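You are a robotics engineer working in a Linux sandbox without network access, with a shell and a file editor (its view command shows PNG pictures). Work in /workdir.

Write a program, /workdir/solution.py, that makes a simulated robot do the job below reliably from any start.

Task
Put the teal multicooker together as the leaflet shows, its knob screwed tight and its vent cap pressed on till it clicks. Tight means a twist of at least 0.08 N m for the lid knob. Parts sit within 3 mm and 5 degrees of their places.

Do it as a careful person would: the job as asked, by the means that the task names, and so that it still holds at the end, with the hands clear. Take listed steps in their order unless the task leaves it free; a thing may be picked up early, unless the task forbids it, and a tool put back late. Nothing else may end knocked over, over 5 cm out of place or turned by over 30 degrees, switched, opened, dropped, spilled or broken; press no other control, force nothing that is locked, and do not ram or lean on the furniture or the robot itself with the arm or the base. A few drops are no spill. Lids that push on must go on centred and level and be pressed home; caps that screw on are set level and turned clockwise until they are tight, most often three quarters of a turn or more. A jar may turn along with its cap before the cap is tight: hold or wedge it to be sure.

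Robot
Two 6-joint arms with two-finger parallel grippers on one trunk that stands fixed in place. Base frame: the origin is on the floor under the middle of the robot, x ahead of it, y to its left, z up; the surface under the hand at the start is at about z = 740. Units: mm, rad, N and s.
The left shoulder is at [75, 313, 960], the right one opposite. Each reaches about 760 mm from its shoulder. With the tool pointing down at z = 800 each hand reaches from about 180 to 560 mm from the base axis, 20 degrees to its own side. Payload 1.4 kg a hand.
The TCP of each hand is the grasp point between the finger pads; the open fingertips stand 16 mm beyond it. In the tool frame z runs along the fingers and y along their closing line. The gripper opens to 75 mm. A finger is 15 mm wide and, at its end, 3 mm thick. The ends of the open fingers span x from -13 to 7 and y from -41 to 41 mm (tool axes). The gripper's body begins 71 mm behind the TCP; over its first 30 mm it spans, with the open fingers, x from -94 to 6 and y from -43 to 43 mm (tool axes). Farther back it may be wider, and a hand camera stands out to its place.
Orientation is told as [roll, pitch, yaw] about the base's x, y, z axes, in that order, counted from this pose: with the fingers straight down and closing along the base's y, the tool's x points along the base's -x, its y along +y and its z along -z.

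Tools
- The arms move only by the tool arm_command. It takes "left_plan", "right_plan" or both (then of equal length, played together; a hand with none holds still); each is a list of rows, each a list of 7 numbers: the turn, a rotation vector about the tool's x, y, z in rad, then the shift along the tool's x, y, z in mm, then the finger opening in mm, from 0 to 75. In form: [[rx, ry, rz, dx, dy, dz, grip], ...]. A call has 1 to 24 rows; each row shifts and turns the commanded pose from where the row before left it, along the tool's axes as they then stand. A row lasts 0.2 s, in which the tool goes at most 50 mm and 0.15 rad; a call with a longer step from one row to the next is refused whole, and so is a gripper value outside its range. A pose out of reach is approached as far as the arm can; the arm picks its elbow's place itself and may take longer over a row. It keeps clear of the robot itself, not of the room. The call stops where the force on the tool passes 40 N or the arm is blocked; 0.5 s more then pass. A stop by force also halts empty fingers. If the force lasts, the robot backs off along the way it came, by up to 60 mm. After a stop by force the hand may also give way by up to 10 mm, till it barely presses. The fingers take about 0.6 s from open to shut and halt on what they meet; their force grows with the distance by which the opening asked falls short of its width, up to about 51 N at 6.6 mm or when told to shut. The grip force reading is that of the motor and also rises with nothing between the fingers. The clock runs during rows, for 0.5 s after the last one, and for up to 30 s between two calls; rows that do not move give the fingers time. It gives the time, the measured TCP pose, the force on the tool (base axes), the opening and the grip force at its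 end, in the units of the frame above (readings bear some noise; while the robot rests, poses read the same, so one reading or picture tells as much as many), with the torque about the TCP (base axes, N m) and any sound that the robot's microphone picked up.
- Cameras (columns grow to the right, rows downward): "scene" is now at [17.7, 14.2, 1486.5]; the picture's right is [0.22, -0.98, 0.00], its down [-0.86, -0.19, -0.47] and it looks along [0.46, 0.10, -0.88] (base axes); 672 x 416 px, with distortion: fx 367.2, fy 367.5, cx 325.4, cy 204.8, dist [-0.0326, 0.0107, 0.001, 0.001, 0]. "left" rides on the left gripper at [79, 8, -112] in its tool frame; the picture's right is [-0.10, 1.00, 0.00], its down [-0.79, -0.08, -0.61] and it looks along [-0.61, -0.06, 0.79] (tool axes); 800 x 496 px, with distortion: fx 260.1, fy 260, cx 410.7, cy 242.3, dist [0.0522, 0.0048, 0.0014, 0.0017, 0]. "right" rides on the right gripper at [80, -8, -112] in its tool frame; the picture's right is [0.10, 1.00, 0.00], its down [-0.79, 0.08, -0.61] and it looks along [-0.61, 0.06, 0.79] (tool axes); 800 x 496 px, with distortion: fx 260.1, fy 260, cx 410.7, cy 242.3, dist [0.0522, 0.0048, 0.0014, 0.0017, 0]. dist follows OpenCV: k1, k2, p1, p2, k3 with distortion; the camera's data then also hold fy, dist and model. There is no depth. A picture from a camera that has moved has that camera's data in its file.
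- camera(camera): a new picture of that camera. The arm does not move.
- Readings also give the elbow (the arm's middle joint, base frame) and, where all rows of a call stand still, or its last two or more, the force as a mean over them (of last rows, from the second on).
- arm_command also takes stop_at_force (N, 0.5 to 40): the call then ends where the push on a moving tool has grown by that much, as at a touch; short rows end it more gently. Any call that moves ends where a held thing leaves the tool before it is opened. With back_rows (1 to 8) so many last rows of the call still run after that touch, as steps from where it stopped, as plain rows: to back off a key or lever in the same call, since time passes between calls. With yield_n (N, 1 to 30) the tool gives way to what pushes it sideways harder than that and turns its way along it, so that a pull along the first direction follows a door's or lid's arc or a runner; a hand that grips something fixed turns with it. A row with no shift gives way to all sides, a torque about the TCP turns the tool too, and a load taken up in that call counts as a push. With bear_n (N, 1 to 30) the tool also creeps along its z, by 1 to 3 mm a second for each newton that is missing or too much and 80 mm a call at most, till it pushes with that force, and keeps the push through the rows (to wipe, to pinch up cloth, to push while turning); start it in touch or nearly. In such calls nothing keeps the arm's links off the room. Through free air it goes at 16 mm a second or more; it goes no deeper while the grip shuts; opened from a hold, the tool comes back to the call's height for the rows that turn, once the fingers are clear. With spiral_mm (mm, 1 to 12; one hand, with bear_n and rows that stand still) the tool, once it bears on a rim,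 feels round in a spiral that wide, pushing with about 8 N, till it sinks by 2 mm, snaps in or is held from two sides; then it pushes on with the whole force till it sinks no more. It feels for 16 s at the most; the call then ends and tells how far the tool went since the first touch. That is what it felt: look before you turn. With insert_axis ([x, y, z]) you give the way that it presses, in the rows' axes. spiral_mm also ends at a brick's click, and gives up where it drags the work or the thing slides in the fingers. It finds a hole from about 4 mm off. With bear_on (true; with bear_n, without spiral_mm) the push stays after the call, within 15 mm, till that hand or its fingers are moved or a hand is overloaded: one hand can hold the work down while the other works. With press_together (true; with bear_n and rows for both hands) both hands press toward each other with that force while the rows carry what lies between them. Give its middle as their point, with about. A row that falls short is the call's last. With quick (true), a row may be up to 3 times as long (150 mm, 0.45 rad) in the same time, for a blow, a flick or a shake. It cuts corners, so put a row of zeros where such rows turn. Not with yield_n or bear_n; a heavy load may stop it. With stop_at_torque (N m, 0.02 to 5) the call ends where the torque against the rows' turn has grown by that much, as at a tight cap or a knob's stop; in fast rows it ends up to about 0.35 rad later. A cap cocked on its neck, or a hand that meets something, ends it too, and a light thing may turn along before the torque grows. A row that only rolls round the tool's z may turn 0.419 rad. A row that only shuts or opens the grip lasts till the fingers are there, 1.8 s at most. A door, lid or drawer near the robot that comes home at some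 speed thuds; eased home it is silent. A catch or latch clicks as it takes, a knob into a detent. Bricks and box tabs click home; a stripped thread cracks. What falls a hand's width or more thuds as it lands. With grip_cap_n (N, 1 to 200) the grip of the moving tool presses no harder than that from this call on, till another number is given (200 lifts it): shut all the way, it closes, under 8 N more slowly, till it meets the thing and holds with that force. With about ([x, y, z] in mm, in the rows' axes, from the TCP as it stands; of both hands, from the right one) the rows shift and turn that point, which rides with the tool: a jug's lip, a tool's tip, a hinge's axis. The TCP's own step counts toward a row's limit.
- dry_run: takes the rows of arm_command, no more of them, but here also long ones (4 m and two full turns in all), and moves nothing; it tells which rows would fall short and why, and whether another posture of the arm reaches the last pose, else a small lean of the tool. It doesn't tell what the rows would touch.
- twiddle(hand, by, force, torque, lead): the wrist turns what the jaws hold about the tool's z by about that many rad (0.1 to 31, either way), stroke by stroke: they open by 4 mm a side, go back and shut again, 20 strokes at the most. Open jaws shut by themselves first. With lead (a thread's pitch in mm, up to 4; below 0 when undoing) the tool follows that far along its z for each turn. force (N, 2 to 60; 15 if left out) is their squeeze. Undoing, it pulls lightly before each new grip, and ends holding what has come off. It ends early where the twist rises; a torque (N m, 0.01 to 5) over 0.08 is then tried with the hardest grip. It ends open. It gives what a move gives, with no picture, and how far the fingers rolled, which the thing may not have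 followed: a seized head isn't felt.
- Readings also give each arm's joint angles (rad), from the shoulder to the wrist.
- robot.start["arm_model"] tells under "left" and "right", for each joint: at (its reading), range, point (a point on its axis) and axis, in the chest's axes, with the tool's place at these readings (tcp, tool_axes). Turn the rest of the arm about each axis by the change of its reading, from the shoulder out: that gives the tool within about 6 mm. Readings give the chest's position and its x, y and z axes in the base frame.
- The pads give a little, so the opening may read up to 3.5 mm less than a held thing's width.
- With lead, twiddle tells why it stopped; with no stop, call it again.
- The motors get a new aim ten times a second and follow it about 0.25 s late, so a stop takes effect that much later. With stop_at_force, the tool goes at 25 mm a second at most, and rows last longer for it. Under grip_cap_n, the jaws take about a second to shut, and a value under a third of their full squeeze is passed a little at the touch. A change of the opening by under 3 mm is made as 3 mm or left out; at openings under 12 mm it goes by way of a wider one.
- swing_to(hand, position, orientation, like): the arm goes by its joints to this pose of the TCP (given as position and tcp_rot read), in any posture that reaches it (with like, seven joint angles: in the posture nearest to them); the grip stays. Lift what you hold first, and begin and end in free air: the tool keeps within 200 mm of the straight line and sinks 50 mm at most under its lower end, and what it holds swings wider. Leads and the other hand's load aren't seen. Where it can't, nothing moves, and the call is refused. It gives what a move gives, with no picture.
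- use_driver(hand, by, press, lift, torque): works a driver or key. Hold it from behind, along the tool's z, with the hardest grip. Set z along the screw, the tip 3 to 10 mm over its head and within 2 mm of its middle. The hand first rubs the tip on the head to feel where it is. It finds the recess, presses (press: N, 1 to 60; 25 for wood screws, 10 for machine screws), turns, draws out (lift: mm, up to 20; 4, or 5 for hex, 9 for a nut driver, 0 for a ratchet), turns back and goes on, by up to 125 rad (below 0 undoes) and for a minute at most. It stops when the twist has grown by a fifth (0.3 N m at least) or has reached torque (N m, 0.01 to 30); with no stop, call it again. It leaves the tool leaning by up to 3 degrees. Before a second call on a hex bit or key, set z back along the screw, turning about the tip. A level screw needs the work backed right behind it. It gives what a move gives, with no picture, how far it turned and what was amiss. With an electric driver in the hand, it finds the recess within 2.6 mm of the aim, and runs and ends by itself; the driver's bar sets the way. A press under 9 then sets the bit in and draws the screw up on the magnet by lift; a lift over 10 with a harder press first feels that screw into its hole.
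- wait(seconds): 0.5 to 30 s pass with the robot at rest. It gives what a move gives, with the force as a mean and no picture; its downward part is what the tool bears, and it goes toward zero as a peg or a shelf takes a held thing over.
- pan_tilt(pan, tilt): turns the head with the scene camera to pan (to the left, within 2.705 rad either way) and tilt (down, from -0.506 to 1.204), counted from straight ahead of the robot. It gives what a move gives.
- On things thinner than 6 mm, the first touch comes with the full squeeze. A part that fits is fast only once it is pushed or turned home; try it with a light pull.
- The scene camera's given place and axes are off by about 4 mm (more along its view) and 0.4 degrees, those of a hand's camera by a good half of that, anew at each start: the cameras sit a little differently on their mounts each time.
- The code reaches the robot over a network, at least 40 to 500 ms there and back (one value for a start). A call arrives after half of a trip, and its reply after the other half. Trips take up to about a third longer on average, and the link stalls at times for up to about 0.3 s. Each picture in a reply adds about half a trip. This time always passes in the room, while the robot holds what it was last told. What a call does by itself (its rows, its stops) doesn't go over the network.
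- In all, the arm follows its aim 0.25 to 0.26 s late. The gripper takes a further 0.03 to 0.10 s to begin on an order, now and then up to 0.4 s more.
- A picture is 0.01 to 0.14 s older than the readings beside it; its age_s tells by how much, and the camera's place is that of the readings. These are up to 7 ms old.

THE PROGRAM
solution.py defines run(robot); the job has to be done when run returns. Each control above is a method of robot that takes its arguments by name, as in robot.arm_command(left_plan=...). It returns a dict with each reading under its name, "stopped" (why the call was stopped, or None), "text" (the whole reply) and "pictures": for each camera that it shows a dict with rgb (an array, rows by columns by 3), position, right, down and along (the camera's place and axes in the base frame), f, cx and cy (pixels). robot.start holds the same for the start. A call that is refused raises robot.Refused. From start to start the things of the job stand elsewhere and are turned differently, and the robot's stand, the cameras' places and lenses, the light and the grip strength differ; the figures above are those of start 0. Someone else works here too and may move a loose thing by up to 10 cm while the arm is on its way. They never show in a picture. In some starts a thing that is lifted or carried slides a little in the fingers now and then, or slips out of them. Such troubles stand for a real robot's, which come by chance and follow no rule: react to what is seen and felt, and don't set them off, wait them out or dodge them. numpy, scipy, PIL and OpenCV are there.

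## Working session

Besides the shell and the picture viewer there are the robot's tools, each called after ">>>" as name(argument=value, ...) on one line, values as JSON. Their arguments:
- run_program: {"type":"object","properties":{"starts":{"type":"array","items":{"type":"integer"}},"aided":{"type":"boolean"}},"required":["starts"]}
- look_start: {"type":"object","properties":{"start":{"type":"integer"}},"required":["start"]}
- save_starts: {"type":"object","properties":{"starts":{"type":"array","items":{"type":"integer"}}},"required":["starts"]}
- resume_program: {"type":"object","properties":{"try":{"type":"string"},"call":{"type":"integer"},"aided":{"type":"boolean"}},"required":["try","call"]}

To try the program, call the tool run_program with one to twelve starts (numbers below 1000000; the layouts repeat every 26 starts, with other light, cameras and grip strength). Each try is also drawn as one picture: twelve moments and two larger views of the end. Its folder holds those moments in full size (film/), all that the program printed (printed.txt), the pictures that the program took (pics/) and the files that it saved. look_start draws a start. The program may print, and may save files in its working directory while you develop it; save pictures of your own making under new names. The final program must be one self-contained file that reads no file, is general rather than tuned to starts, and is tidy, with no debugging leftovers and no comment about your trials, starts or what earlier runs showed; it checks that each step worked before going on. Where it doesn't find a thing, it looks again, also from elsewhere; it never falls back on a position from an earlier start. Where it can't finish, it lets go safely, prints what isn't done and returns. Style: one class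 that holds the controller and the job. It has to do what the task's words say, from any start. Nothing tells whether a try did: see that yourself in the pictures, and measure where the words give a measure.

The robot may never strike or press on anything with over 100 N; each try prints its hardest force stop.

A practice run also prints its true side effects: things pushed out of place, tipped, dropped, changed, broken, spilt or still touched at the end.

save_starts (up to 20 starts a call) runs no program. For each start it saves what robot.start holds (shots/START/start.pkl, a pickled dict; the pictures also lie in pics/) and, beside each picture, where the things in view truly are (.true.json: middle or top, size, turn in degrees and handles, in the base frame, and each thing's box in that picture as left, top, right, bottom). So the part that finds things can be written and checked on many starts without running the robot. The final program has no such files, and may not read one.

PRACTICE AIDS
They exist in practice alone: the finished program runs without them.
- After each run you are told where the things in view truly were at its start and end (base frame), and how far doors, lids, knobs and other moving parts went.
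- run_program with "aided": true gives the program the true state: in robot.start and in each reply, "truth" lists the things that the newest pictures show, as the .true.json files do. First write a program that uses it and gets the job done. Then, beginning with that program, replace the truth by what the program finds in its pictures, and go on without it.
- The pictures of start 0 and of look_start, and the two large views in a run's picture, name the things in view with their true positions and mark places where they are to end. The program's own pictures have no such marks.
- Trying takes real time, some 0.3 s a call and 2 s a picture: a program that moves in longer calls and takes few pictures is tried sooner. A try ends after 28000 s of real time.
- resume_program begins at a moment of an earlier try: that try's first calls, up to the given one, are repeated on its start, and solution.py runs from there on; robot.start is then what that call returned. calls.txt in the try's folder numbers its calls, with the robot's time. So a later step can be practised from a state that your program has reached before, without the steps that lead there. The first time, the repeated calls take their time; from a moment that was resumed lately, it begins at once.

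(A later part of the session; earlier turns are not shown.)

```bash
cd /workdir; cat src/c_*.py src/e_*.py
```

```text
    # ------------------------------------------------------- finding parts

    CELL = 2.5
    PLAN = np.stack(np.meshgrid(np.arange(100, 1000, CELL), np.arange(-800, 850, CELL), [TABLE_Z], indexing="ij"),
                    -1)[:, :, 0]

    def plan_view(self, view):
        """The picture laid on the table's plane: for each colour, from -1 (not it) to 1 (it), 0 where hidden."""
        pixels = self.pixels(view, carry(invert(self.eye_of(view)), self.PLAN))
        rgb = self.sample(cv2.GaussianBlur(view.rgb, (0, 0), 0.6), pixels)
        light, warm = rgb.mean(-1), self.warmth(rgb)
        teal = (rgb[..., 1] - rgb[..., 0]) / (rgb[..., 1] + rgb[..., 0] + 30)

        def above(value, level, width):
            return np.clip((value - level) / width, -1, 1)

        plain = np.minimum(above(-warm, -0.185, 0.04), above(-teal, -0.08, 0.04))
        maps = {WOOD: np.minimum.reduce([above(warm, 0.185, 0.04), above(teal, -0.25, 0.05), above(light, 60, 20)]),
                TEAL: above(teal, 0.06, 0.06), RED: above(-teal, 0.25, 0.1),
                BLACK: np.minimum(above(-light, -85, 25), above(-np.abs(teal), -0.2, 0.05)),
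                WHITE: np.minimum(plain, above(light, 85, 25)), STEEL: np.minimum(plain, above(light, 85, 25)),
                GREY: np.minimum.reduce([plain, above(light, 40, 15), above(-light, -140, 30)]),
                SHADE: np.minimum(plain, above(-light, -160, 30)), "seen": 1.0}
        seen = self.sample(view.open, pixels)
        return {colour: (value * seen).astype(np.float32) for colour, value in maps.items()}

    def find_table(self, maps):
        """The table's front and side edges, where the wood ends."""
        xs, ys = self.PLAN[:, 0, 0], self.PLAN[0, :, 1]

        def steps(profile):
            return np.convolve(profile, np.r_[np.ones(8), 0, -np.ones(8)], "same")

        wood = np.maximum(maps[WOOD], 0)
        front = xs[np.where((xs > 170) & (xs < 420), steps(wood[:, np.abs(ys - 50) < 400].mean(1)), -np.inf).argmax()]
        across = steps(wood[(xs > front) & (xs < front + 400)].mean(0))
        width = np.subtract.outer(ys, ys)
        pairs = np.where(np.abs(width - TABLE_WIDTH) < 25, -np.subtract.outer(across, across), -np.inf)
        left, right = ys[list(np.unravel_index(pairs.argmax(), pairs.shape))]
        return SimpleNamespace(front=front, right=right, left=left)

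    def clear_known(self, view, maps):
        """The maps without what the known parts cover, and without the background around the table."""
        seen = self.cast(view, self.PLAN.reshape(-1, 3) - self.eye_of(view)[:3, 3])[1].reshape(self.PLAN.shape[:2])
        free = cv2.erode((seen == WOOD).astype(np.float32), np.ones((3, 3)))
        x, y, table = self.PLAN[..., 0], self.PLAN[..., 1], self.bounds
        top = (x > table.front) & (x < table.front + 430) & (y > table.right) & (y < table.left)
        return {colour: np.where(top | (colour == "seen"), value, 0 if colour == WOOD else np.minimum(value, 0.3)) * free
                for colour, value in maps.items()}

    def match(self, view, maps, shape, pose, reach):
        """Slides the part's outline over the maps around a pose. Returns the best score, up to 1, and its pose."""
        eye, origin = self.eye_of(view)[:3, 3], self.PLAN[0, 0, :2]
        corners = carry(pose, shape.corners)
        if corners[:, 2].max() > eye[2] - 40:
            return -1.0, pose
        shadow = eye[:2] + (corners[:, :2] - eye[:2]) * ((eye[2] - TABLE_Z) / (eye[2] - corners[:, 2:]))
        steps, size = int(reach / self.CELL), np.array(self.PLAN.shape[:2])
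        low = np.clip(((shadow.min(0) - origin) / self.CELL).astype(int) - 5, steps, size - steps)
        high = np.clip(((shadow.max(0) - origin) / self.CELL).astype(int) + 7, steps, size - steps)
        if (high - low).min() < 8:
            return -1.0, pose
        patch = self.PLAN[low[0]:high[0], low[1]:high[1]]
        rays = (patch.reshape(-1, 3) - eye) @ pose[:3, :3]
        depth, colour = first_hit(shape, carry(invert(pose), [eye])[0], rays / norm(rays)[:, None])
        body, colour = np.isfinite(depth).reshape(patch.shape[:2]), colour.reshape(patch.shape[:2])
        if not body.any():
            return -1.0, pose
        rim = (cv2.dilate(body.astype(np.uint8), np.ones((9, 9))) > 0) & ~body
        paints = np.unique(colour[body])
        weights = {paint: body & (colour == paint) for paint in paints}
        total = sum(np.sqrt(weight.sum()) for weight in weights.values())
        weights = {paint: 0.7 * weight / np.sqrt(weight.sum()) / total for paint, weight in weights.items()}
        weights[WOOD] = 0.3 * rim / max(rim.sum(), 1)
        window = np.s_[low[0] - steps:high[0] + steps, low[1] - steps:high[1] + steps]
        scores = sum(cv2.matchTemplate(maps[paint][window], weight.astype(np.float32), cv2.TM_CCORR)
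                     for paint, weight in weights.items())
        scores /= np.maximum(cv2.matchTemplate(maps["seen"][window], sum(weights.values()).astype(np.float32), cv2.TM_CCORR), 0.65)
        scale = self.CELL * (eye[2] - corners[:, 2].mean()) / (eye[2] - TABLE_Z)
        moves = (np.stack(np.indices(scores.shape), -1) - steps) * scale
        x, y, table = pose[0, 3] + moves[..., 0], pose[1, 3] + moves[..., 1], self.bounds
        scores[(x < table.front) | (x > table.front + 450) | (y < table.right) | (y > table.left)] = -1
        best = np.unravel_index(scores.argmax(), scores.shape)
        return float(scores[best]), shifted(pose, (*moves[best], 0))

    def search(self, view, maps, part):
        """The poses on the table where the part may stand, the best first."""
        table, step = self.bounds, 130 if view.arm is None else 70
        cells = itertools.product(np.arange(table.front + step / 2, table.front + 460, step),
                                  np.arange(table.right + step / 2, table.left + step / 2, step), [TABLE_Z])
        rough_yaws = np.arange(0, 360, 30) * DEG if part.lying else (0, 90 * DEG) if part.name == "paddle" else (0,)
        rough = sorted((self.match(view, maps, part.shape, upright(cell, yaw), 0.65 * step)
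                        for cell in cells for yaw in rough_yaws), key=lambda found: -found[0])
        places = []
        for score, pose in rough:
            if score > max(0.05, rough[0][0] - 0.3) and all(norm(pose[:3, 3] - p) > 25 for p in places):
                places.append(pose[:3, 3])
        yaws = np.arange(0, part.period, 15 * DEG) if part.period and part.name != "lid" else [0.0]
        if part.riders:
            yaws = yaw_of(part.last) + np.arange(-4, 5) * 15 * DEG
        found = [max((self.match(view, maps, part.shape, upright(place, yaw), 15) for yaw in yaws),
                     key=lambda found: found[0]) for place in places[:3]]
        return sorted(found, key=lambda found: -found[0])

    def sightings(self, view, maps, part):
        """The fits of the part on the table that its colours and edges bear out; a lost one may have fallen over."""
        for lying in (True, False) if part.name in LYING and part.last is not None else (False,):
            self.set_stance(part, lying)
            cover = np.diag([5, 5, 0, 0, 0, 8 * DEG * bool(part.period)]) ** 2 + self.MODEL_NOISE
            for score, pose in self.search(view, maps, part):
                fit = score > part.enough - 0.25 and self.fit(view, part, pose, cover)
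                if fit and fit.share > part.enough and score + fit.share > part.enough + 0.5:
                    yield score + fit.share, part, lying, fit

    def find_parts(self, view):
        """Looks for the parts whose places aren't known: the large ones first, and of those the surest."""
        maps = self.plan_view(view)
        if self.bounds is None:
            self.bounds = self.find_table(maps)
        for small in (False, True, True):
            missing = [part for part in self.missing() if (part.name in LYING) == small]
            free = self.clear_known(view, maps) if missing else None
            found = [entry for part in missing for entry in self.sightings(view, free, part)]
            for _, part, lying, fit in sorted(found, key=lambda entry: -entry[0]):
                if part.pose is None:
                    self.set_stance(part, lying)
                    if not self.overlaps(part, fit.pose):
                        self.adopt(view, part, fit)
        for part in self.missing():
            if part.last is not None and part.name in SEATS and self.parts[SEATS[part.name].under].pose is not None:
                self.find_on_seat(view, part)

    def find_on_seat(self, view, part):
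        """Looks whether a part that was lost has come to lie on its seat, or askew above it."""
        self.set_stance(part, False)
        seat, place = SEATS[part.name], self.seat_of(part)
        cover = np.diag([6, 6, 7, 7 * DEG, 7 * DEG, 15 * DEG * (part.name in ("cup", "paddle"))]) ** 2 + self.MODEL_NOISE
        fits = [self.fit(view, part, upright(place[:3, 3] + rise * UP, yaw_of(part.last)), cover)
                for rise in np.arange(0, seat.entry + 12, 6)]
        fit = max((fit for fit in fits if fit and fit.share > 0.7), key=lambda fit: fit.support, default=None)
        if fit and norm((part.last - place)[:2, 3]) < 100:
            self.put(part, fit.pose, 3.0, tilt=2 * DEG, yaw=5 * DEG, rise=3.0)
            part.aimed, part.proud = not part.period, seat.proud
            part.seated = tilt_of(fit.pose) < 5 * DEG and fit.pose[2, 3] - place[2, 3] < seat.proud + 4
            if part.seated:
                self.rest(part)

    def overlaps(self, part, pose):
        """Whether the part could not stand there because of a part that is known."""
        def girth(shape):
            return np.abs(shape.corners[shape.corners[:, 2] < 25, 1]).max()

        return any(norm(other.pose[:2, 3] - pose[:2, 3]) < girth(part.shape) + girth(other.shape) - 8
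                   for other in self.known_parts() if not other.holder and other is not part)

    def adopt(self, view, part, fit):
        """Takes a fit of a part that stands on the table as its new estimate."""
        pose = upright((*fit.pose[:2, 3], TABLE_Z), yaw_of(fit.pose))
        for rider, place in part.riders:
            self.put(rider, pose @ place, 1.0, tilt=0.2 * DEG, yaw=2 * DEG, rise=0.3)
        self.put(part, pose, 30.0, yaw=10 * DEG * (part.name != "lid"))
        part.aimed, part.riders = not part.period or bool(part.riders), []
        self.update(self.slope_in_view(view, part), fit.information, fit.pull - fit.information @ fit.change,
                    self.model_noise(view, part, fit.pose))

    # -------------------------------------------------------------- moving
    # arm.aim is the command in joint angles. It runs ahead of the readings by what the arm's push
    # needs, and by a bias that is learnt from each free move's miss.

    STIFFNESS = np.array([80e3, 80e3, 80e3, 10e3, 10e3, 10e3])
    PARKED = np.array([0.0, -0.35, 1.25, 1.1, np.pi / 2, 0.0])

    def call(self, control, **arguments):
        try:
            reply = getattr(self.robot, control)(**arguments)
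        except self.robot.Refused as refusal:
            raise Setback(f"the robot refused {control}: {refusal}") from refusal
        self.heard += reply.get("heard") or ""
        for arm in self.arms.values():
            self.take_readings(arm, reply)
        return reply

    def command(self, arm, aims):
        """Runs a row to each aim, and checks that the hand still has its part. False if they were cut short."""
        steps = self.steps_between(arm, np.vstack([arm.aim, aims])).round(9)
        reply = self.call("arm_command", **{arm.hand + "_plan": [[*step, float(arm.opening)] for step in steps.tolist()]})
        arm.aim, complete = aims[-1], not reply["stopped"] and "out of reach" not in reply["text"]
        if not complete:
            arm.aim, arm.bias, arm.push = arm.joints, np.zeros(6), max(arm.push, 0.0)
        if arm.held and not arm.opening and arm.gap < 1.2:
            self.lose(arm)
        return complete

    def lose(self, arm):
        part, arm.push, arm.bias = arm.held, 0.0, np.zeros(6)
        self.hand_over(part, None)
        if part.seated:
            self.loosen(part, 2.0, tilt=2 * DEG, yaw=5 * DEG, rise=3.0)
        else:
            self.forget(part)
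        raise Setback(f"the {part.name} slipped out of the fingers")

    def send(self, arm, aims, pace):
        """Leads the command through joint angles, at about so many mm a row. False if it was cut short."""
        corners = np.vstack([arm.aim, aims])
        fine = along(corners, np.linspace(0, 1, 12 * len(corners) - 11))
        steps = self.steps_between(arm, fine)
        gone = np.r_[0, np.cumsum(np.maximum(norm(steps[:, 3:]), 330 * norm(steps[:, :3])) + 1e-9)]
        time = np.linspace(0, 1, int(gone[-1] / pace) + 2)
        eased = time - 0.55 * np.sin(2 * np.pi * time) / (2 * np.pi)
        aims = along(fine, np.interp(eased * gone[-1], gone, np.linspace(0, 1, len(fine))))
        return all(self.command(arm, aims[first:first + 24]) for first in range(1, len(aims), 24))

    def steps_between(self, arm, joints):
        poses = self.links_at(arm, joints)[:, 5]
        steps = invert(poses[:-1]) @ poses[1:]
        return np.c_[turn_of(steps[:, :3, :3]), steps[:, :3, 3]]

    def working_point(self, arm):
        """The point of the tool's frame that has to be put exactly: the held part's foot, or the pads."""
        return arm.held.pose[:3, 3] if arm.held else PAD

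    def give(self, arm, joints):
        """How far the joints give way to each newton that bears down on the working point."""
        nudged = joints[..., None, :] + 1e-3 * np.vstack([np.zeros(6), np.eye(6)])
        heights = carry(self.links_at(arm, nudged)[..., 5, :, :], [self.working_point(arm)])[..., 0, 2]
        return (heights[..., 1:] - heights[..., :1]) / 1e-3 / self.STIFFNESS

    def hardest_push(self, arm, joints):
        """The most that the arm can bear down with before its command is too far ahead of it."""
        sag = self.links_at(arm, joints + self.give(arm, joints))[..., 5, :3, :] - self.links_at(arm, joints)[..., 5, :3, :]
        return np.minimum(105 / norm(sag[..., 3]), 0.48 / norm(norm(sag[..., :3])))

    def drive(self, arm, path, pace=28.0, learn=True):
        """Moves through joint readings, allowing for friction and load."""
        path = np.atleast_2d(path)
        if not np.isfinite(path).all():
            raise Setback("a pose is out of reach")
        arrived = self.send(arm, path + arm.bias + arm.push * self.give(arm, path), pace)
        if arrived and learn:
            arm.bias = arm.bias + 0.6 * np.clip(path[-1] - arm.joints, -0.04, 0.04)
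        return arrived

    def slide(self, arm, tool, pace=12.0, learn=True):
        """Moves the TCP straight to a true pose."""
        start = self.tool(arm)
        count = int(norm(tool[:3, 3] - start[:3, 3]) / 25 + norm(turn_of(start[:3, :3].T @ tool[:3, :3])) / 0.2) + 1
        poses = np.array([between(start, tool, (k + 1) / count) for k in range(count)])
        return self.drive(arm, self.joints_to_reach(arm, poses), pace, learn)

    def miss(self, arm, tool):
        """How far the working point lies from where it would be with the TCP at this pose."""
        point = [self.working_point(arm)]
        return (carry(self.tool(arm), point) - carry(tool, point))[0]

    def settle(self, arm, tool, within, tries=6):
        """Corrects the pose till the working point is within so many mm sideways."""
        for attempt in range(tries):
            miss = self.miss(arm, tool)
            twisted = norm(turn_of(self.tool(arm)[:3, :3].T @ tool[:3, :3]))
            if norm(miss[:2]) < within * (1 + 0.1 * attempt) and abs(miss[2]) < 1.0 + within and twisted < 0.02:
                return
            if attempt >= 2 and norm(miss) > 12 or not self.slide(arm, tool):
                raise Setback(f"the {arm.hand} hand is held up")

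    def travel(self, arm, joints):
        """Moves through free air to these joint readings, with the other arm out of the way."""
        if not np.isfinite(joints).all():
            raise Setback("a pose is out of reach")
        for other in self.arms.values():
            if other is not arm:
                self.park(other)
        arrived = self.drive(arm, self.route(arm, joints), 20.0 if arm.held else 28.0)
        if not arrived or norm(self.miss(arm, self.true_links(arm, joints)[5])) > 30:
            raise Setback(f"the {arm.hand} arm was stopped on its way")

    def park(self, arm):
        """Lifts the arm out of the way and out of the scene camera's sight."""
        if np.abs(arm.joints - self.PARKED).max() > 0.1:
            self.drive(arm, self.route(arm, self.PARKED) if self.bounds else self.PARKED)

    def set_fingers(self, arm, opening):
        arm.opening = opening
        self.command(arm, [arm.aim] * 2)

    def look(self, camera, *wanted):
        """Takes a picture and measures the parts in it. view.shares tells how well each was seen."""
        view = self.make_view(camera, self.robot.camera(camera=camera)["pictures"][camera])
        if view.arm and not view.arm.held and np.trace(self.cover[np.ix_(*[view.arm.rows[12:15]] * 2)]) > 1.5:
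            self.measure_fingers(view)
        view.shares = self.measure_all(view, {part.name for part in wanted})
        for part in {part.name: part for part in wanted}.values():
            if not part.aimed and not part.holder and view.shares[part.name]:
                self.measure_yaw(view, part)
        return view
```

```bash
cd /workdir; cat src/d_*.py
```

```text
    # ------------------------------------------------------------ planning

    # Balls (x, y, z, radius) that cover a finger, whose pad is at y = 0, and the rest of the hand.
    FINGER_BALLS = np.array(
        [(x, thick / 2, z, max(thick / 2, 2.5))
         for z, back, thick in ((13.5, -9, 4), (8, -13, 5), (2, -17, 6), (-6, -23, 8), (-16, -32, 11),
                                (-28, -47, 17), (-43, -78, 24), (-58, -90, 26))
         for x in np.linspace(7 - max(thick / 2, 2.5), back + max(thick / 2, 2.5), 3 + (z < -20))])
    HAND_BALLS = np.array(
        [(x, y, -79, 18) for x in (-78, -43, -8) for y in (-30, 0, 30)]
        + [(-44, 0, z, 36) for z in (-110, -140, -170)]
        + [(x, 0, -125, 12) for x in (5, 30, 55)] + [(89, y, -123, 21) for y in (-12, 12)], float)
    TILTS = np.array([-40, -32, -24, -16, -8, 0, 8, 16, 24, 32, 40, 46, 51, 60]) * DEG

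    def hand_balls(self, gap):
        finger = self.FINGER_BALLS + [0, gap / 2, 0, 0]
        return np.vstack([finger, finger * [1, -1, 1, 1], self.HAND_BALLS])

    def balls_of(self, arm, joints, gap):
        """Middles and radii of balls that cover the arm at these joint readings."""
        links, hand = self.true_links(arm, joints), self.hand_balls(gap)
        shares = np.linspace(0, 1, 6)
        groups = [(5, hand[:, :3], hand[:, 3]), (4, [(-35, 0, -5), (-62, 0, -5)], [38, 38]),
                  (2, np.outer(shares, UP) * arm.lengths[1], [58, 48, 36, 32, 32, 42]),
                  (1, np.outer(shares[:-1], UP) * arm.lengths[0], [55, 45, 42, 42, 52])]
        return (np.concatenate([carry(links[..., k, :, :], points) for k, points, _ in groups], -2),
                np.concatenate([radii for _, _, radii in groups]))

    def bodies_but(self, *parts):
        return [(part.shape, part.pose) for part in self.known_parts() if not part.holder and part not in parts]

    @staticmethod
    def gaps_to(bodies, balls, radii):
        """The least gap between each set of balls and the bodies, up to about 60 mm."""
        gaps, radii = np.full(balls.shape[:-1], 60.0), np.broadcast_to(radii, balls.shape[:-1])
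        for shape, pose in bodies:
            local = carry(invert(pose), balls)
            near = (norm(local - shape.middle) - radii < shape.size + 60) & (local[..., 2] - radii < shape.height + 60)
            gaps[near] = np.minimum(gaps[near], distance_to(shape, local[near]) - radii[near])
        return gaps.min(-1)

    def gaps_to_room(self, balls, radii):
        """The least gap to the wall, the counter, the leaflets behind the parts and the robot's own plate."""
        x, y, z = np.moveaxis(balls, -1, 0)
        table = self.bounds
        back = max([table.front + 412] + [pose[0, 3] + 35 for _, pose in self.bodies_but()])
        gaps = [y - table.right + 10, np.maximum(table.left + 25 - y, z - 935), np.maximum(table.left + 80 - y, z - 1200),
                np.maximum(back + 0.15 * (z - TABLE_Z) - x, z - 1020), np.maximum(x - 178, z - 913)]
        return (np.min(gaps, 0) - radii).min(-1)

    @staticmethod
    def strain(arm, joints):
        """The cost of a posture: high near a joint's end or a straight elbow, endless beyond."""
        margin = np.minimum(joints - arm.limits[:, 0], arm.limits[:, 1] - joints)
        margin[..., 2] = np.minimum(margin[..., 2], (joints[..., 2] - arm.zeros[2] - 0.2) / 2.5)
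        with np.errstate(invalid="ignore"):
            return np.where(margin.min(-1) > 0.05, 4 * np.exp(-np.maximum(margin, 0) / 0.1).sum(-1), np.inf)

    def grasps_of(self, part):
        """All ways to hold the part, as arrays over the hand's heading (24 steps) and the kind of hold."""
        grips, sides, tilts = zip(*[(grip, side, tilt) for grip in part.grips
                                    for side in ((-1, 1) if grip.radius else (1,)) for tilt in self.TILTS])
        ahead = np.array([frame((0, side * grip.radius, grip.height), turn((0, -tilt, 0)) @ FINGERS_DOWN) @ frame(-PAD)
                          for grip, side, tilt in zip(grips, sides, tilts)])
        costs = np.array([[grip.cost if heading in grip.headings else np.inf for grip in grips]
                          for heading in range(0, 360, 15)])
        costs += ((np.array(tilts) / DEG - [grip.tilt for grip in grips]) / 22) ** 2
        return SimpleNamespace(tools=upright((0, 0, 0), np.arange(24) * 15 * DEG)[:, None] @ ahead, grips=grips, costs=costs)

    def costs_at(self, arm, part, pose, rise, bodies, setting=False):
        """For each grasp, the cost of having the hand on the part at this pose and so much above it."""
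        grasps = self.grasps_of(part)
        joints = np.array([self.joints_to_reach(arm, shifted(pose, up * UP) @ grasps.tools) for up in (0, rise / 2, rise)])
        costs = self.strain(arm, joints).max(0) + np.resize(part.failures[arm.hand, setting], len(grasps.grips))
        costs += np.nan_to_num(0.25 * joints[0, ..., 5] ** 2 + 1.5 * (joints[0, ..., 4] - np.pi / 2) ** 2)
        gaps = np.array([grip.width + 8 if setting else grip.opening for grip in grasps.grips])
        for gap in np.unique(gaps):
            tried = np.isfinite(costs) & (gaps == gap)
            if tried.any():
                balls, radii = self.balls_of(arm, joints[:, tried], gap)
                things = self.gaps_to(bodies, balls, radii).min(0) - (0 if setting else 3)
                room = self.gaps_to_room(balls, radii).min(0)
                floor = (balls[..., 2] - radii - TABLE_Z).min((0, 2))
                blocked = (things < 0) | (floor < 0.5) | (room < -12)
                costs[tried] += np.where(blocked, np.inf, 4 * np.exp(-things / 5) + 4 * np.exp(-room / 10))
        if not setting:
            sight = carry(pose @ grasps.tools[np.isfinite(costs)], np.linspace(arm.mount[:3, 3], PAD, 10)[:7])
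            costs[np.isfinite(costs)] += 3 * (self.gaps_to(bodies, sight, 0.0) < 8)
        return costs

    def costs_of_arms(self, *arguments, **options):
        return np.array([self.costs_at(arm, *arguments, **options) for arm in self.arms.values()])

    def best_move(self, part, taking, setting, turns, first_turn=0):
        """The cheapest arm, grasp and turn (in steps of 15 degrees) for a move between two tables of costs."""
        taking = np.roll(taking, -first_turn, 1) + self.grasps_of(part).costs
        total = np.array([taking + np.roll(setting, -steps, 1) for steps in turns])
        turn_index, hand, *grasp = np.unravel_index(total.argmin(), total.shape)
        return SimpleNamespace(cost=total.min(), arm=self.arms[HANDS[hand]], grasp=tuple(grasp),
                               part=part, yaw=turns[turn_index] * 15 * DEG, spot=None)

    @staticmethod
    def turns_of(part):
        return range(0, 24, round(part.period / (15 * DEG)) or 1)

    def seat_of(self, part):
        """Where the part belongs: on the part under it, and as near to the cooker's own axis as that allows."""
        under, cooker = (self.place_of(self.parts[name]) for name in (SEATS[part.name].under, "cooker"))
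        seat = carry(under, [SEATS[part.name].place])[0]
        if part.name in ("rack", "basket", "lid"):
            seat[:2] += np.clip((cooker[:2, 3] - seat[:2]) / 2, -0.5, 0.5)
        return upright(seat, yaw_of(cooker))

    def lift_of(self, part):
        """How far the part has to rise to come free."""
        place = self.place_of(part)[:3, 3]
        if part.name in SEATS and place[2] > TABLE_Z + 20 and self.parts[SEATS[part.name].under].pose is not None:
            return max(self.seat_of(part)[2, 3] + SEATS[part.name].entry - place[2], 0) + 18
        return 22.0

    @staticmethod
    def hover_of(part):
        """How far above its grasp the hand stops to look."""
        return part.shape.height - part.grips[0].height + 40

    def taking_costs(self, part):
        """The costs of taking the part where it is; of a held part, only the present grasp counts."""
        if not part.holder:
            return self.costs_of_arms(part, part.pose, max(self.hover_of(part), self.lift_of(part)), self.bodies_but(part))
        grasps = self.grasps_of(part)
        misfit = norm((part.pose @ grasps.tools - np.eye(4))[..., :3, :] * [50, 50, 50, 1]).sum(-1) + grasps.costs / 100
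        return np.array([np.where((misfit == misfit.min()) & (arm is part.holder), 0, np.inf) for arm in self.arms.values()])

    def crowding(self, part, places):
        """The cost of standing the part at each place: endless where it has no room on the table."""
        points = carry(places, part.shape.corners)
        gaps = np.minimum(self.gaps_to(self.bodies_but(part), points * [1, 1, 0] + (TABLE_Z + 10) * UP, 0.0),
                          self.gaps_to(self.bodies_but(part), points, 0.0))
        edge = points[..., part.shape.corners[:, 2] < 20, 0].min(-1) - self.bounds.front
        inside = np.array([self.overlaps(part, place) for place in places])
        return np.where((gaps > 12) & (edge > 10) & ~inside, 8 * np.exp(-gaps / 18) + 4 * np.exp(-np.abs(edge) / 15), np.inf)

    RELAY_COST, CAP_PUSH, KNOB_PUSH = 7.0, 34.0, 12.0

    def table_spots(self):
        return upright(list(itertools.product(self.bounds.front + np.arange(40, 300, 35), range(-420, 421, 35), [TABLE_Z])))

    def righting_costs(self, part):
        """Poses at which a part that lies could be stood up, and the costs of having the hand on it at each."""
        spots, chosen, shape = self.table_spots(), [], part.shape
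        crowding = self.crowding(part, spots)
        for arm, reach in itertools.product(self.arms.values(), (240, 320, 420, 500)):
            chosen.append((crowding + np.abs(norm(spots[:, :2, 3] - arm.base[:2]) - reach) / 10 + np.abs(spots[:, 1, 3]) / 200).argmin())
        poses = (spots[chosen, None] @ upright((0, 0, 0), np.arange(12) * 30 * DEG)).reshape(-1, 4, 4)
        costs = [self.costs_of_arms(part, pose @ invert(shape.pose), shape.inner.height + 20, self.bodies_but(part)) for pose in poses]
        return poses, np.array(costs) + np.repeat(crowding[chosen], 12)[:, None, None, None]

    def plan_relay(self, part, taking, seating):
        """The best move to a place on the table from where the part can be taken anew."""
        spots = self.table_spots()
        crowding, best = self.crowding(part, spots), SimpleNamespace(cost=np.inf)
        reaches = np.array([norm(spots[:, :2, 3] - arm.base[:2]) for arm in self.arms.values()])
        takers, seaters = (np.isfinite(table).any((1, 2)) for table in (taking, seating))
        far = sum(np.abs(reaches[able] - 340).min(0, initial=1e4) for able in (takers, seaters))
        tried = []
        for index in np.argsort(crowding + far / 40):
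            spot = spots[index]
            if len(tried) < 14 and np.isfinite(crowding[index]) and all(norm(spot[:2, 3] - t) > 60 for t in tried):
                tried.append(spot[:2, 3])
                there = self.costs_of_arms(part, spot, self.hover_of(part), self.bodies_but(part))
                for steps in range(round(part.period / (15 * DEG)) or 1):
                    move = self.best_move(part, taking, there, (np.array(self.turns_of(part)) + steps) % 24)
                    move.cost += self.best_move(part, there, seating, self.turns_of(part), steps).cost
                    move.cost, move.spot = move.cost + crowding[index] + self.RELAY_COST, spot
                    if move.cost < best.cost and np.isfinite(self.crowding(part, spot[None] @ upright((0, 0, 0), move.yaw))):
                        best = move
        return best

    def plan(self, part, direct=True):
        """The part's next move: to its seat or, where that is much easier, first to another place on the table."""
        taking = self.taking_costs(part)
        seating = self.righting_costs(part)[1].min(0) if part.lying else self.costs_of_arms(
            part, self.seat_of(part), SEATS[part.name].entry + 20, self.bodies_but(part), setting=True)
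        move = self.best_move(part, taking, seating + (0 if direct else np.inf), self.turns_of(part))
        if move.cost > seating.min() + 2 * self.RELAY_COST:
            move = min(move, self.plan_relay(part, taking, seating), key=lambda move: move.cost)
        if np.isfinite(move.cost):
            return move
        others = [other for other in self.known_parts() if other.name in SEATS and other is not part and not other.seated]
        for other in others if direct and not part.holder else ():
            costs = self.costs_of_arms(part, part.pose, self.hover_of(part), self.bodies_but(part, other))
            if np.isfinite(costs + self.grasps_of(part).costs).any() > np.isfinite(taking + self.grasps_of(part).costs).any():
                return self.plan(other, direct=False)
        raise Setback(f"there is no way to move the {part.name}")

    def plan_stroke(self, part, pose, bodies, turns):
        """The arm and grasp that turn the part best, where it is, by one of these turns (in steps of 15 degrees)."""
        costs, moves = self.costs_of_arms(part, pose, 25, bodies), []
        for steps in turns:
            swept = np.mean([np.roll(costs, -step, 1) for step in range(min(steps, 0), max(steps, 0) + 1)], 0)
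            moves.append(self.best_move(part, swept + 30 / max(abs(steps), 1), np.zeros_like(costs), [steps]))
        return min(moves, key=lambda move: move.cost)

    def plan_press(self, pose, bodies):
        """The arm and grasp that can best press the cap down at this pose."""
        cap = self.parts["cap"]
        costs = self.costs_of_arms(cap, pose, 25, bodies)
        for table, arm in zip(costs, self.arms.values()):
            joints = self.joints_to_reach(arm, pose @ self.grasps_of(cap).tools[np.isfinite(table)])
            table[np.isfinite(table)] += np.maximum(self.CAP_PUSH - self.hardest_push(arm, joints), 0) if len(joints) else 0
        return self.best_move(cap, costs, np.zeros_like(costs), [0])

    def ease_at(self, stand, takings):
        """The cost of pressing the cap and of putting the cup and the paddle into a cooker that stands so."""
        places = {"cooker": stand}
        for name, seat in SEATS.items():
            places[name] = places[seat.under] @ frame(seat.place)
        stack = [(SHAPES[name], places[name]) for name in ("cooker", "basket", "lid", "knob", "cap")]
        cost = 2 * self.plan_press(places["cap"], stack[:3]).cost
        for name, taking in takings.items():
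            part = self.parts[name]
            seating = self.costs_of_arms(part, places[name], SEATS[name].entry + 20, stack, setting=True)
            cost += min(self.best_move(part, taking, seating, self.turns_of(part)).cost,
                        (seating + self.grasps_of(part).costs).min() + 2 * self.RELAY_COST)
        return cost

    def plan_stand(self):
        """The move that brings the cooker to where the arms reach all its seats; None if it stands well."""
        cooker = self.parts["cooker"]
        takings = {name: self.taking_costs(self.parts[name]) for name in ("cup", "paddle")
                   if self.parts[name].pose is not None}
        taking, pose = self.taking_costs(cooker), self.place_of(cooker)

        def knob_cost(spot):
            return 2 * self.plan_stroke(self.parts["knob"], shifted(spot, KNOB_HEIGHT * UP), [], (-4, -6, -9)).cost

        best = SimpleNamespace(cost=np.inf if cooker.holder else knob_cost(pose) + self.ease_at(pose, takings) - 12, spot=None)
        for spot in self.free_spots(cooker, np.arange(24) * 15 * DEG):
            crowding, cost = self.crowding(cooker, spot @ upright((0, 0, 0), np.arange(24) * 15 * DEG)), knob_cost(spot)
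            there = self.costs_of_arms(cooker, spot, 22, self.bodies_but(cooker))
            for steps in range(self.random.integers(2), 24, 2):
                move = self.best_move(cooker, taking, there, [steps])
                move.cost, move.spot = move.cost / 2 + cost + crowding[steps], spot
                if move.cost < best.cost:
                    move.cost += self.ease_at(spot @ upright((0, 0, 0), move.yaw), takings)
                    best = min(best, move, key=lambda move: move.cost)
        return best

    def free_spots(self, cooker, yaws):
        """A few places, well within reach of both arms, where the cooker has room at one of these turns."""
        places = np.array(list(itertools.product(max(self.bounds.front + 105, 330) + np.arange(0, 161, 10),
                                                 range(-170, 171, 10), [TABLE_Z])))
        reach = np.min([norm((places - arm.base)[:, :2]) for arm in self.arms.values()], 0)
        found = []
        for place in places[np.argsort(np.maximum(reach, 350) + np.abs(places[:, 1]) / 8)]:
            if len(found) < 10 and all(norm(place - other) > 35 for other in found) and not self.overlaps(cooker, upright(place)):
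                found += [place] * bool(np.isfinite(self.crowding(cooker, upright(place, yaws))).any())
        return [upright(place) for place in found]

    def way_cost(self, arm, path, bodies):
        """The cost of a way through joint readings: its length, its nearness to things, the held part's tilt."""
        joints = along(path, np.linspace(0, 1, 49))
        tools = self.true_links(arm, joints)[:, 5]
        lengths = norm(np.diff(tools[:, :3, 3], axis=0)) + 80 * norm(np.diff(joints, axis=0))
        balls, radii = self.balls_of(arm, joints, max(arm.gap, arm.opening))
        risk = 0.0
        if arm.held:
            places = tools @ arm.held.pose
            tilts = np.arccos(np.minimum(places[:, 2, 2], 1))
            risk += ((tilts.max() - max(tilts[0], tilts[-1])) / (15 * DEG)) ** 2
            balls = np.concatenate([balls, carry(places, arm.held.shape.corners[::2])], 1)
            radii = np.r_[radii, np.zeros(balls.shape[1] - len(radii))]
        gaps = np.minimum.reduce([self.gaps_to(bodies, balls, radii), self.gaps_to_room(balls, radii) + 10,
                                  (balls[..., 2] - radii - TABLE_Z).min(1)])
        risk += lengths @ np.exp((22 - gaps[1:]) / 8) / 30 + 20 * max(0, min(gaps[0], gaps[-1], 15) - 2 - gaps.min())
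        return lengths.sum() / 100 + risk, risk

    def route(self, arm, goal):
        """Joint waypoints to the goal, by way of a point over each end, that keep clear of everything."""
        bodies, ends = self.bodies_but(), np.array([arm.joints, goal])
        tools, offsets, best = self.true_links(arm, ends)[:, 5], np.zeros((2, 3)), ends
        cost, risk = self.way_cost(arm, ends, bodies)
        for attempt in range(240):
            if risk < 0.3 + attempt / 40 and (attempt >= 25 or best is ends):
                break
            fresh = self.random.uniform([-60, -60, 0], [60, 60, 260], (2, 3)) * self.random.uniform(0, 1.2, (2, 1))
            changed = offsets + self.random.normal(0, [25, 25, 40], (2, 3))
            tried = np.where(self.random.random((2, 1)) < 0.3, offsets, changed if attempt % 2 else fresh)
            vias = self.joints_to_reach(arm, frame(tried) @ tools)
            vias[:, 3:] = np.clip(vias[:, 3:], arm.limits[3:, 0] + 0.1, arm.limits[3:, 1] - 0.1)
            if np.isfinite(self.strain(arm, vias)).all():
                path = np.vstack([ends[0], vias, ends[1]])
                new_cost, new_risk = self.way_cost(arm, path, bodies)
                if new_cost < cost:
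                    cost, risk, offsets, best = new_cost, new_risk, tried, path
        return best[1:]
```

```bash
cd /workdir; cat src/f_*.py
```

```text
    # -------------------------------------------------- taking and setting

    LOOKOUTS = [(heading, reach) for reach in (250, 380) for heading in (0, 45)]

    def missing(self):
        return [part for part in self.parts.values() if part.pose is None and not part.seated]

    def forget(self, part):
        """Drops the part's estimate. What is seated on it comes back with it."""
        load = self.load_of(part)
        part.riders = [(rider, invert(part.pose) @ rider.pose) for rider in load[1:]]
        part.last, part.seated, self.searched = part.pose, False, False
        for lost in load:
            lost.pose = None

    def survey(self, *needed):
        """Looks over the table from the head and, for parts that it misses, from the hands."""
        for arm in self.arms.values():
            self.park(arm)
        view = self.look("scene")
        for name, share in view.shares.items():
            if share is not None and share < 0.5 and not self.parts[name].seated:
                self.forget(self.parts[name])
        self.find_parts(view)
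        for (heading, reach), (arm, inward) in itertools.product(self.LOOKOUTS, zip(self.arms.values(), (-1, 1))):
            if not self.missing() or self.searched and all(part.pose is not None for part in needed):
                break
            lookout = upright(arm.base * [1, 1, 0], inward * heading * DEG) @ frame((reach, 0, TABLE_Z + 260), FINGERS_DOWN)
            joints = self.joints_to_reach(arm, lookout)
            if not arm.held and self.gaps_to_room(*self.balls_of(arm, joints, arm.gap)) > 15:
                self.travel(arm, joints)
                self.find_parts(self.look(arm.hand))
        self.searched = True
        for part in needed:
            if part.pose is None:
                part.enough = max(part.enough - 0.04, 0.35)
                raise Setback(f"the {part.name} can't be found")

    def grasp(self, move, hover=None):
        """Closes the fingers on the part. False if it turns out to stand otherwise than was planned for."""
        if not np.isfinite(move.cost):
            raise Setback(f"no hand reaches the {move.part.name}")
        part, arm, grasps = move.part, move.arm, self.grasps_of(move.part)
        grip, grasp, planned = grasps.grips[move.grasp[1]], grasps.tools[move.grasp], part.pose
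        rises = [hover, 0.0] if hover else [self.hover_of(part), self.hover_of(part) - 24, 0.0]
        arm.opening = grip.opening
        self.travel(arm, self.joints_to_reach(arm, shifted(planned @ grasp, rises[0] * UP)))
        for rise in rises:
            if rise < rises[0]:
                self.settle(arm, shifted(part.pose @ grasp, rise * UP), 1.5)
            view = self.look(arm.hand, part, *[self.parts["lid"]] * (part.seated and part.name in LID_WITH))
            if view.shares[part.name] is not None and view.shares[part.name] < part.enough:
                self.doubt(move)
            if abs(wrap(yaw_of(part.pose) - yaw_of(planned))) > 12 * DEG:
                self.back_off(arm, rises[0] - rise)
                return False
        self.settle(arm, part.pose @ grasp, 1.0)
        self.grip(arm, part, grip)
        return True

    def doubt(self, move):
        """The part didn't show where it was expected: it was moved, it is badly lit, or the arm is misjudged."""
        part = move.part
        part.enough = max(part.enough - 0.07, 0.35)
        self.blame(move, False, 2.0)
        self.doubt_arm(move.arm, 0.7)
        if not part.seated:
            self.forget(part)
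        raise Setback(f"the {part.name} isn't where it was")

    def blame(self, move, setting, surcharge):
        """Makes the move's arm and tilt dearer for taking its part, or for seating it."""
        alike = np.abs(self.TILTS - self.TILTS[move.grasp[1] % len(self.TILTS)]) < 12 * DEG
        move.part.failures[move.arm.hand, setting] += surcharge * alike

    def take(self, move):
        """Grasps the part and lifts it. False if that has to be planned anew, as when it has slid in the fingers."""
        part, arm = move.part, move.arm
        if part.holder:
            return True
        if not self.grasp(move):
            return False
        arm.push, part.seated, place, held = WEIGHTS.get(part.name, 0.0), False, self.place_of(part), part.pose
        lifted = shifted(self.tool(arm), self.lift_of(part) * UP)
        for _ in range(3):
            if not self.slide(arm, lifted) or abs(self.miss(arm, lifted)[2]) < 4:
                break
        self.watch(arm)
        slid = norm(carry(part.pose @ invert(held), [PAD]) - PAD) > 6 or abs(arm.gap - arm.width) > 3
        if slid and place[2, 3] < TABLE_Z + 10:
            self.set_down(arm, upright((*place[:2, 3], TABLE_Z), yaw_of(place)))
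        return bool(part.holder)

    def back_off(self, arm, height):
        """Lifts the hand straight up, as far as the arm reaches."""
        path = self.joints_to_reach(arm, frame(np.outer(np.linspace(0, height, 5), UP)) @ self.tool(arm))
        self.drive(arm, path[np.isfinite(path).all(1)], 12.0)

    def grip(self, arm, part, grip):
        self.set_fingers(arm, 0)
        if not grip.width - 4 < arm.gap < grip.width + 3 or arm.gap < 1:
            self.set_fingers(arm, grip.opening)
            self.loosen(part, 4.0)
            raise Setback(f"the grasp on the {part.name} missed")
        if part.name in ("cup", "paddle") or part.lying:
            closing = (invert(part.pose) @ self.tool(arm))[:3, 1]
            self.reframe(part, upright((0, 0, 0), wrap(np.arctan2(closing[1], closing[0]), 90 * DEG if part.lying else part.period)))
        self.hand_over(part, arm)
        arm.width, arm.loose = arm.gap, grip.opening if part.lying else max(arm.gap + 13, 18)
        across = np.r_[part.pose[1, :3], 0, 0, 0]
        self.cover[np.ix_(part.rows, part.rows)] += np.outer(across, across)
        self.loosen(part, 0.3, tilt=0.5 * DEG, yaw=3 * DEG, rise=0.3)
        self.watch(arm)

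    def watch(self, arm, *others):
        """Measures anew how the part sits in the hand."""
        return self.look(arm.hand, arm.held, *others)

    def tool_for(self, arm, pose):
        """The TCP's pose that has the held part at this pose; a round part keeps its turn."""
        part = arm.held
        yaw = wrap(yaw_of(self.place_of(part)) - yaw_of(pose))
        yaw = round(yaw / part.period) * part.period if part.period else yaw
        return pose @ upright((0, 0, 0), yaw) @ invert(part.pose)

    def height_over(self, part, place):
        """How far the highest side of the part's foot stands over a place."""
        foot = part.shape.corners[part.shape.corners[:, 2] < part.shape.corners[:, 2].min() + 1] * [1, 1, 0]
        return carry(self.place_of(part), foot)[:, 2].max() - place[2, 3]

    def lower(self, arm, place, height, step, learn=False):
        """Lowers the held part in steps, on the line over its place, to this height or till it is held up."""
        wanted = self.place_of(arm.held)[2, 3] - place[2, 3]
        while height < wanted > self.height_over(arm.held, place) - 8:
            wanted = max(wanted - step, height)
            self.slide(arm, self.tool_for(arm, shifted(place, wanted * UP)), 6.0, learn)

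    def carry_to(self, move, place):
        """Carries the held part to a place, turned as the move has it."""
        self.travel(move.arm, self.joints_to_reach(move.arm, place @ upright((0, 0, 0), move.yaw) @ invert(move.part.pose)))
        self.allow(move.part, 4 * self.slack_of(move.part))

    def stand_down(self, move):
        """Carries the held part to its spot on the table and stands it there."""
        self.carry_to(move, shifted(move.spot, 20 * UP))
        self.watch(move.arm)
        self.set_down(move.arm, move.spot @ upright((0, 0, 0), move.yaw))

    def stand_up(self, move):
        """Stands the held part, which had fallen over, upright on the table."""
        poses, costs = self.righting_costs(move.part)
        move.spot = poses[costs[(slice(None), HANDS.index(move.arm.hand), *move.grasp)].argmin()]
        self.reframe(move.part, move.part.shape.pose)
        self.set_stance(move.part, False)
        self.stand_down(move)

    def set_down(self, arm, spot):
        part = arm.held
        self.settle(arm, self.tool_for(arm, shifted(spot, 8 * UP)), 3.0)
        self.lower(arm, spot, -6.0, 4.0)
        self.release(arm)
        self.put(part, upright((*part.pose[:2, 3], TABLE_Z), yaw_of(part.pose)), 4.0, yaw=3 * DEG)
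        self.back_off(arm, self.hover_of(part) - 10)
        self.look(arm.hand, part)

    def insert(self, move):
        """Brings the held part into the rim or onto the pin that takes it; where it is held up, tries beside."""
        part, arm, seat, cooker = move.part, move.arm, SEATS[move.part.name], self.parts["cooker"]
        around = (cooker, self.parts[seat.under])
        self.blame(move, True, 7.0)
        outward = 0.12 * (self.seat_of(part) - cooker.pose)[:3, 3] * [1, 1, 0]
        self.carry_to(move, shifted(self.seat_of(part), outward + (seat.entry + 20) * UP))
        shares = self.watch(arm, *around).shares
        if max(shares[other.name] or 0 for other in around) < 0.45:
            raise Setback(f"the {seat.under} isn't where it was")
        for attempt in range(8):
            aside = 0.7 * np.sqrt(max(attempt - 1, 0)) * np.array([np.cos(2.4 * attempt), np.sin(2.4 * attempt), 0])
            arm.push = WEIGHTS.get(part.name, 0.0)
            self.settle(arm, self.tool_for(arm, shifted(self.seat_of(part), aside + (seat.entry + 8) * UP)), 2.0)
            self.watch(arm, *around)
            if self.enter(arm, shifted(self.seat_of(part), aside)):
                part.proud = seat.proud
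                self.leave_seated(arm)
                return
        self.back_off(arm, self.lift_of(part))
        self.stand_down(self.plan(part, direct=False))
        raise Setback(f"the {part.name} didn't go in")

    def enter(self, arm, place):
        """Lowers the held part from over its seat. False where it is held up on the way."""
        part, seat = arm.held, SEATS[arm.held.name]
        self.lower(arm, place, seat.entry + 3, 3.0, learn=True)
        self.settle(arm, self.tool_for(arm, shifted(place, (seat.entry + 2.5) * UP)), 0.6, 9)
        inside = max(seat.entry - 7, 2.5)
        self.lower(arm, place, inside, 10.0)
        if self.height_over(part, place) > seat.entry - 3.5:
            self.bear_down(arm, self.tool_for(arm, shifted(place, inside * UP)), 2.0)
        if self.height_over(part, place) > seat.entry - 2.5:
            return False
        arm.push = 0.0
        if part.name in ("rack", "basket"):
            self.lower(arm, place, 5.0, 20.0, learn=True)
            self.watch(arm, self.parts["cooker"], self.parts[seat.under])
            self.settle(arm, self.tool_for(arm, shifted(self.seat_of(part), 1.8 * UP)), 0.6, 8)
            return self.height_over(part, self.seat_of(part)) < 5
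        self.lower(arm, place, seat.proud - 5, 15.0)
        if self.height_over(part, place) > seat.proud + 1.5:
            self.bear_down(arm, self.tool_for(arm, shifted(place, (seat.proud - 5) * UP)), 2.5)
        self.bear_down(arm, self.tool(arm), 0.0)
        self.watch(arm, self.parts["cooker"])
        return self.height_over(part, self.seat_of(part)) < seat.proud + 3

    def release(self, arm):
        """Eases the arm's push and opens the fingers."""
        if arm.push:
            self.bear_down(arm, self.tool(arm), 0.0)
        self.set_fingers(arm, arm.loose)
        self.hand_over(arm.held, None)

    def leave_seated(self, arm, rise=None):
        """Lets go of the part on its seat, and checks from above that it stays there."""
        part, seat = arm.held, SEATS[arm.held.name]
        self.release(arm)
        self.loosen(self.parts[seat.under], 0.5 * (seat.under != "cooker"))
        self.loosen(part, 2.0 if part.name == "rack" else 1.0, tilt=3 * DEG, yaw=1.5 * DEG, rise=3.0)
        self.rest(part)
        part.seated = True
        self.back_off(arm, rise or self.hover_of(part) - 10)
        view = self.look(arm.hand, self.parts["cooker"], self.parts[seat.under], part)
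        self.check_seat(view, part)

    def check_seat(self, view, part):
        """Makes sure that no pose off its seat fits the part's picture clearly better."""
        if view.shares[part.name] is not None and view.shares[part.name] < 0.7:
            spread = np.diag([4, 4, 6, 7 * DEG, 7 * DEG, 3 * DEG * bool(part.period)]) ** 2
            fit = self.best_fit(view, part, self.cover_in_view(view, part)[1] + spread, 4)
            if fit and fit.share > max(0.6, view.shares[part.name] + 0.15):
                self.put(part, fit.pose, 2.0, tilt=2 * DEG, yaw=2 * DEG, rise=2.0)
                if tilt_of(fit.pose) > 3 * DEG or fit.pose[2, 3] - self.seat_of(part)[2, 3] > SEATS[part.name].proud + 2.5:
                    part.seated = False
                    raise Setback(f"the {part.name} isn't down in its place")
            elif view.shares[part.name] < 0.3:
                self.forget(part)
                raise Setback(f"the {part.name} didn't stay in its place")

    def bear_down(self, arm, tool, force):
        """Pushes the held part down with this force, the TCP being at about this pose."""
        arm.push = -force
        return self.slide(arm, tool, 8.0, learn=False)

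    # ------------------------------------------------------------- the job
    # Each step is repeated till it returns True.

    def stand_cooker(self):
        """Stands the cooker where the arms reach all its seats."""
        cooker = self.parts["cooker"]
        self.survey(cooker)
        move = self.plan_stand()
        if move.spot is not None and self.take(move):
            self.stand_down(move)
        return move.spot is None

    def install(self, part):
        """Makes the next move that brings the part to its seat."""
        self.survey(self.parts["cooker"], part)
        if part.seated and (part.name != "rack" or self.centred(part)):
            return True
        move = self.plan(part)
        if self.take(move):
            self.heard = ""
            move = self.plan(move.part, direct=move.part is part)
            if move.spot is not None:
                self.stand_down(move)
            elif move.part.lying:
                self.stand_up(move)
            else:
                self.insert(move)
        return False

    def centred(self, part, turned=0.0):
        """Whether the part is near enough to the cooker's axis. The demand is eased each time that it fails."""
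        near = norm((part.pose - self.parts["cooker"].pose)[:2, 3]) + turned < part.play
        part.play = part.play if near else min(part.play + 0.25, 2.8)
        return near

    def press_cap(self):
        """Presses the cap down, harder and harder, till it clicks."""
        cap = self.parts["cap"]
        if not cap.seated:
            self.install(cap)
            return False
        move = self.plan_press(cap.pose, self.bodies_but(cap))
        if not self.clicked() and self.grasp(move, hover=25):
            arm, tool = move.arm, self.tool(move.arm)
            for force in np.arange(4, min(self.hardest_push(arm, arm.joints), self.CAP_PUSH) + 1, 2.5):
                if self.clicked() or not self.bear_down(arm, tool, force):
                    break
            self.bear_down(arm, tool, 0.0)
            self.leave_seated(arm)
        if self.clicked():
            self.merge(cap)
        return cap.merged

    def merge(self, part):
        part.pose, part.merged, self.parts["lid"].shape = None, True, LID_WITH[part.name]

    def clicked(self):
        return "snap" in self.heard or "click" in self.heard

    def screw_knob(self):
        """Gives the knob a stroke. It is tight once the lid goes along, though that is pressed hard on its seat."""
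        knob, lid = self.parts["knob"], self.parts["lid"]
        if not knob.seated:
            self.install(knob)
            return False
        longest = min(round(24 * knob.proud / KNOB_PITCH) + 3, 11)
        move = self.plan_stroke(knob, upright(knob.pose[:3, 3], yaw_of(knob.pose)), self.bodies_but(knob),
                                range(-longest, -2))
        if not self.grasp(move, hover=25):
            return False
        arm, before, was_seen = move.arm, yaw_of(lid.pose), lid.aimed
        place = upright(self.place_of(knob)[:3, 3], yaw_of(self.place_of(knob)))
        self.bear_down(arm, self.tool(arm), self.KNOB_PUSH)
        tools = place @ upright((0, 0, 0), np.linspace(0, move.yaw, 16)) @ invert(knob.pose)
        if not self.drive(arm, self.joints_to_reach(arm, tools), 22.0, learn=False):
            raise Setback("the stroke on the knob was stopped")
        self.log("TURNED %.0f" % (move.yaw / DEG), "lag", (self.joints_to_reach(arm, tools[-1]) - arm.joints) * 1000, self.robot.log[-1][2][arm.hand + "_torque"], self.heard)
        lid.aimed, knob.proud = False, max(knob.proud + KNOB_PITCH * move.yaw / (2 * np.pi), 0)
        self.leave_seated(arm, 25)
        down = knob.pose[2, 3] - self.seat_of(knob)[2, 3] < 2
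        if was_seen and lid.aimed and down and wrap(yaw_of(lid.pose) - before) < -12 * DEG:
            self.merge(knob)
            lid.grips = LID_BY_KNOB
        return knob.merged

    def square_lid(self):
        """Eases the lid up by its knob and sets it centred, with its vent to the round holder."""
        lid, basket, cooker = (self.parts[name] for name in ("lid", "basket", "cooker"))
        angle, aside = wrap(yaw_of(cooker.pose) - yaw_of(lid.pose)), (basket.pose - cooker.pose)[:3, 3] * [1, 1, 0]
        if lid.aimed and self.centred(lid, VENT_X * abs(angle)) and norm(aside) < 2.6:
            return True
        steps = int(np.clip(round(angle / (15 * DEG)), -11, 11))
        move = self.plan_stroke(lid, lid.pose, self.bodies_but(lid), {steps, int(steps / 2) or steps})
        if not self.grasp(move, hover=25):
            return False
        arm, start = move.arm, self.place_of(lid)
        angle = wrap(yaw_of(cooker.pose) - yaw_of(start))
        angle = angle if abs(angle - move.yaw) < 12 * DEG else move.yaw
        middle = self.seat_of(lid)[:3, 3] * UP + cooker.pose[:3, 3] * [1, 1, 0] - 0.3 * aside
        arm.push = WEIGHTS["lid"]
        for share in np.linspace(0, 1, int(abs(angle) / (40 * DEG)) + 2):
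            tool = upright(middle + 2 * UP, yaw_of(start) + share * angle) @ invert(lid.pose)
            self.slide(arm, tool)
        self.settle(arm, tool, 0.5, 10)
        arm.push = 0.0
        self.leave_seated(arm)
        return False

    def steps(self):
        """The job's steps in the leaflet's order, each with the words for it."""
        yield "standing the cooker within reach", self.stand_cooker
        for name in SEATS:
            yield f"putting the {name} in its place", partial(self.install, self.parts[name])
            if name == "cap":
                yield "pressing the cap on", self.press_cap
            if name == "knob":
                yield "screwing the knob tight", self.screw_knob
                yield "setting the lid straight", self.square_lid
        yield "checking the whole", self.check_all

    def check_all(self):
        """Looks the whole over with the hands clear, and sets right what has shifted."""
        self.survey(self.parts["cooker"])
        self.parts["lid"].play = 3.2
        return all(self.install(self.parts[name]) for name in ("cup", "paddle")) and self.square_lid()

    def recover(self):
        """Lifts the hands out of whatever they are in, and doubts what was learnt about the arms."""
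        for arm in self.arms.values():
            if np.abs(arm.joints - self.PARKED).max() > 0.1:
                arm.bias = np.zeros(6)
                if arm.held and arm.held.seated:
                    self.release(arm)
                arm.push = WEIGHTS.get(arm.held.name, 0.0) if arm.held else 0.0
                self.back_off(arm, self.lift_of(arm.held) if arm.held else 30)
                self.doubt_arm(arm, 0.2)

    def complete(self, step):
        """Repeats a step till it is done. False if that takes too many rounds or setbacks."""
        setbacks, shaken = 0, False
        for _ in range(24):
            try:
                if shaken:
                    self.recover()
                shaken = False
                if step():
                    return True
            except Setback as setback:
                print(f"Setback: {setback}.")
                setbacks, shaken = setbacks + 1, True
                if setbacks > 6:
                    break
        return False

    def empty_hands(self):
        """Stands what a hand still holds on the table, and lifts both arms away."""
        for arm in self.arms.values():
            if arm.held:
                taking = self.taking_costs(arm.held)
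                move = self.plan_relay(arm.held, taking, np.zeros_like(taking))
                if not np.isfinite(move.cost):
                    raise Setback(f"there is no room for the {arm.held.name}")
                self.stand_down(move)
            self.park(arm)
        return True

    def run(self):
        for hand in HANDS:
            self.measure_fingers(self.make_view(hand, self.robot.start["pictures"][hand]))
        self.call("pan_tilt", pan=0.05, tilt=1.0)
        steps = list(self.steps())
        while steps and self.complete(steps[0][1]):
            steps.pop(0)
        self.complete(self.empty_hands)
        print("Not done: " + ", ".join(words for words, _ in steps) + "." if steps else "The multicooker is together.")
```

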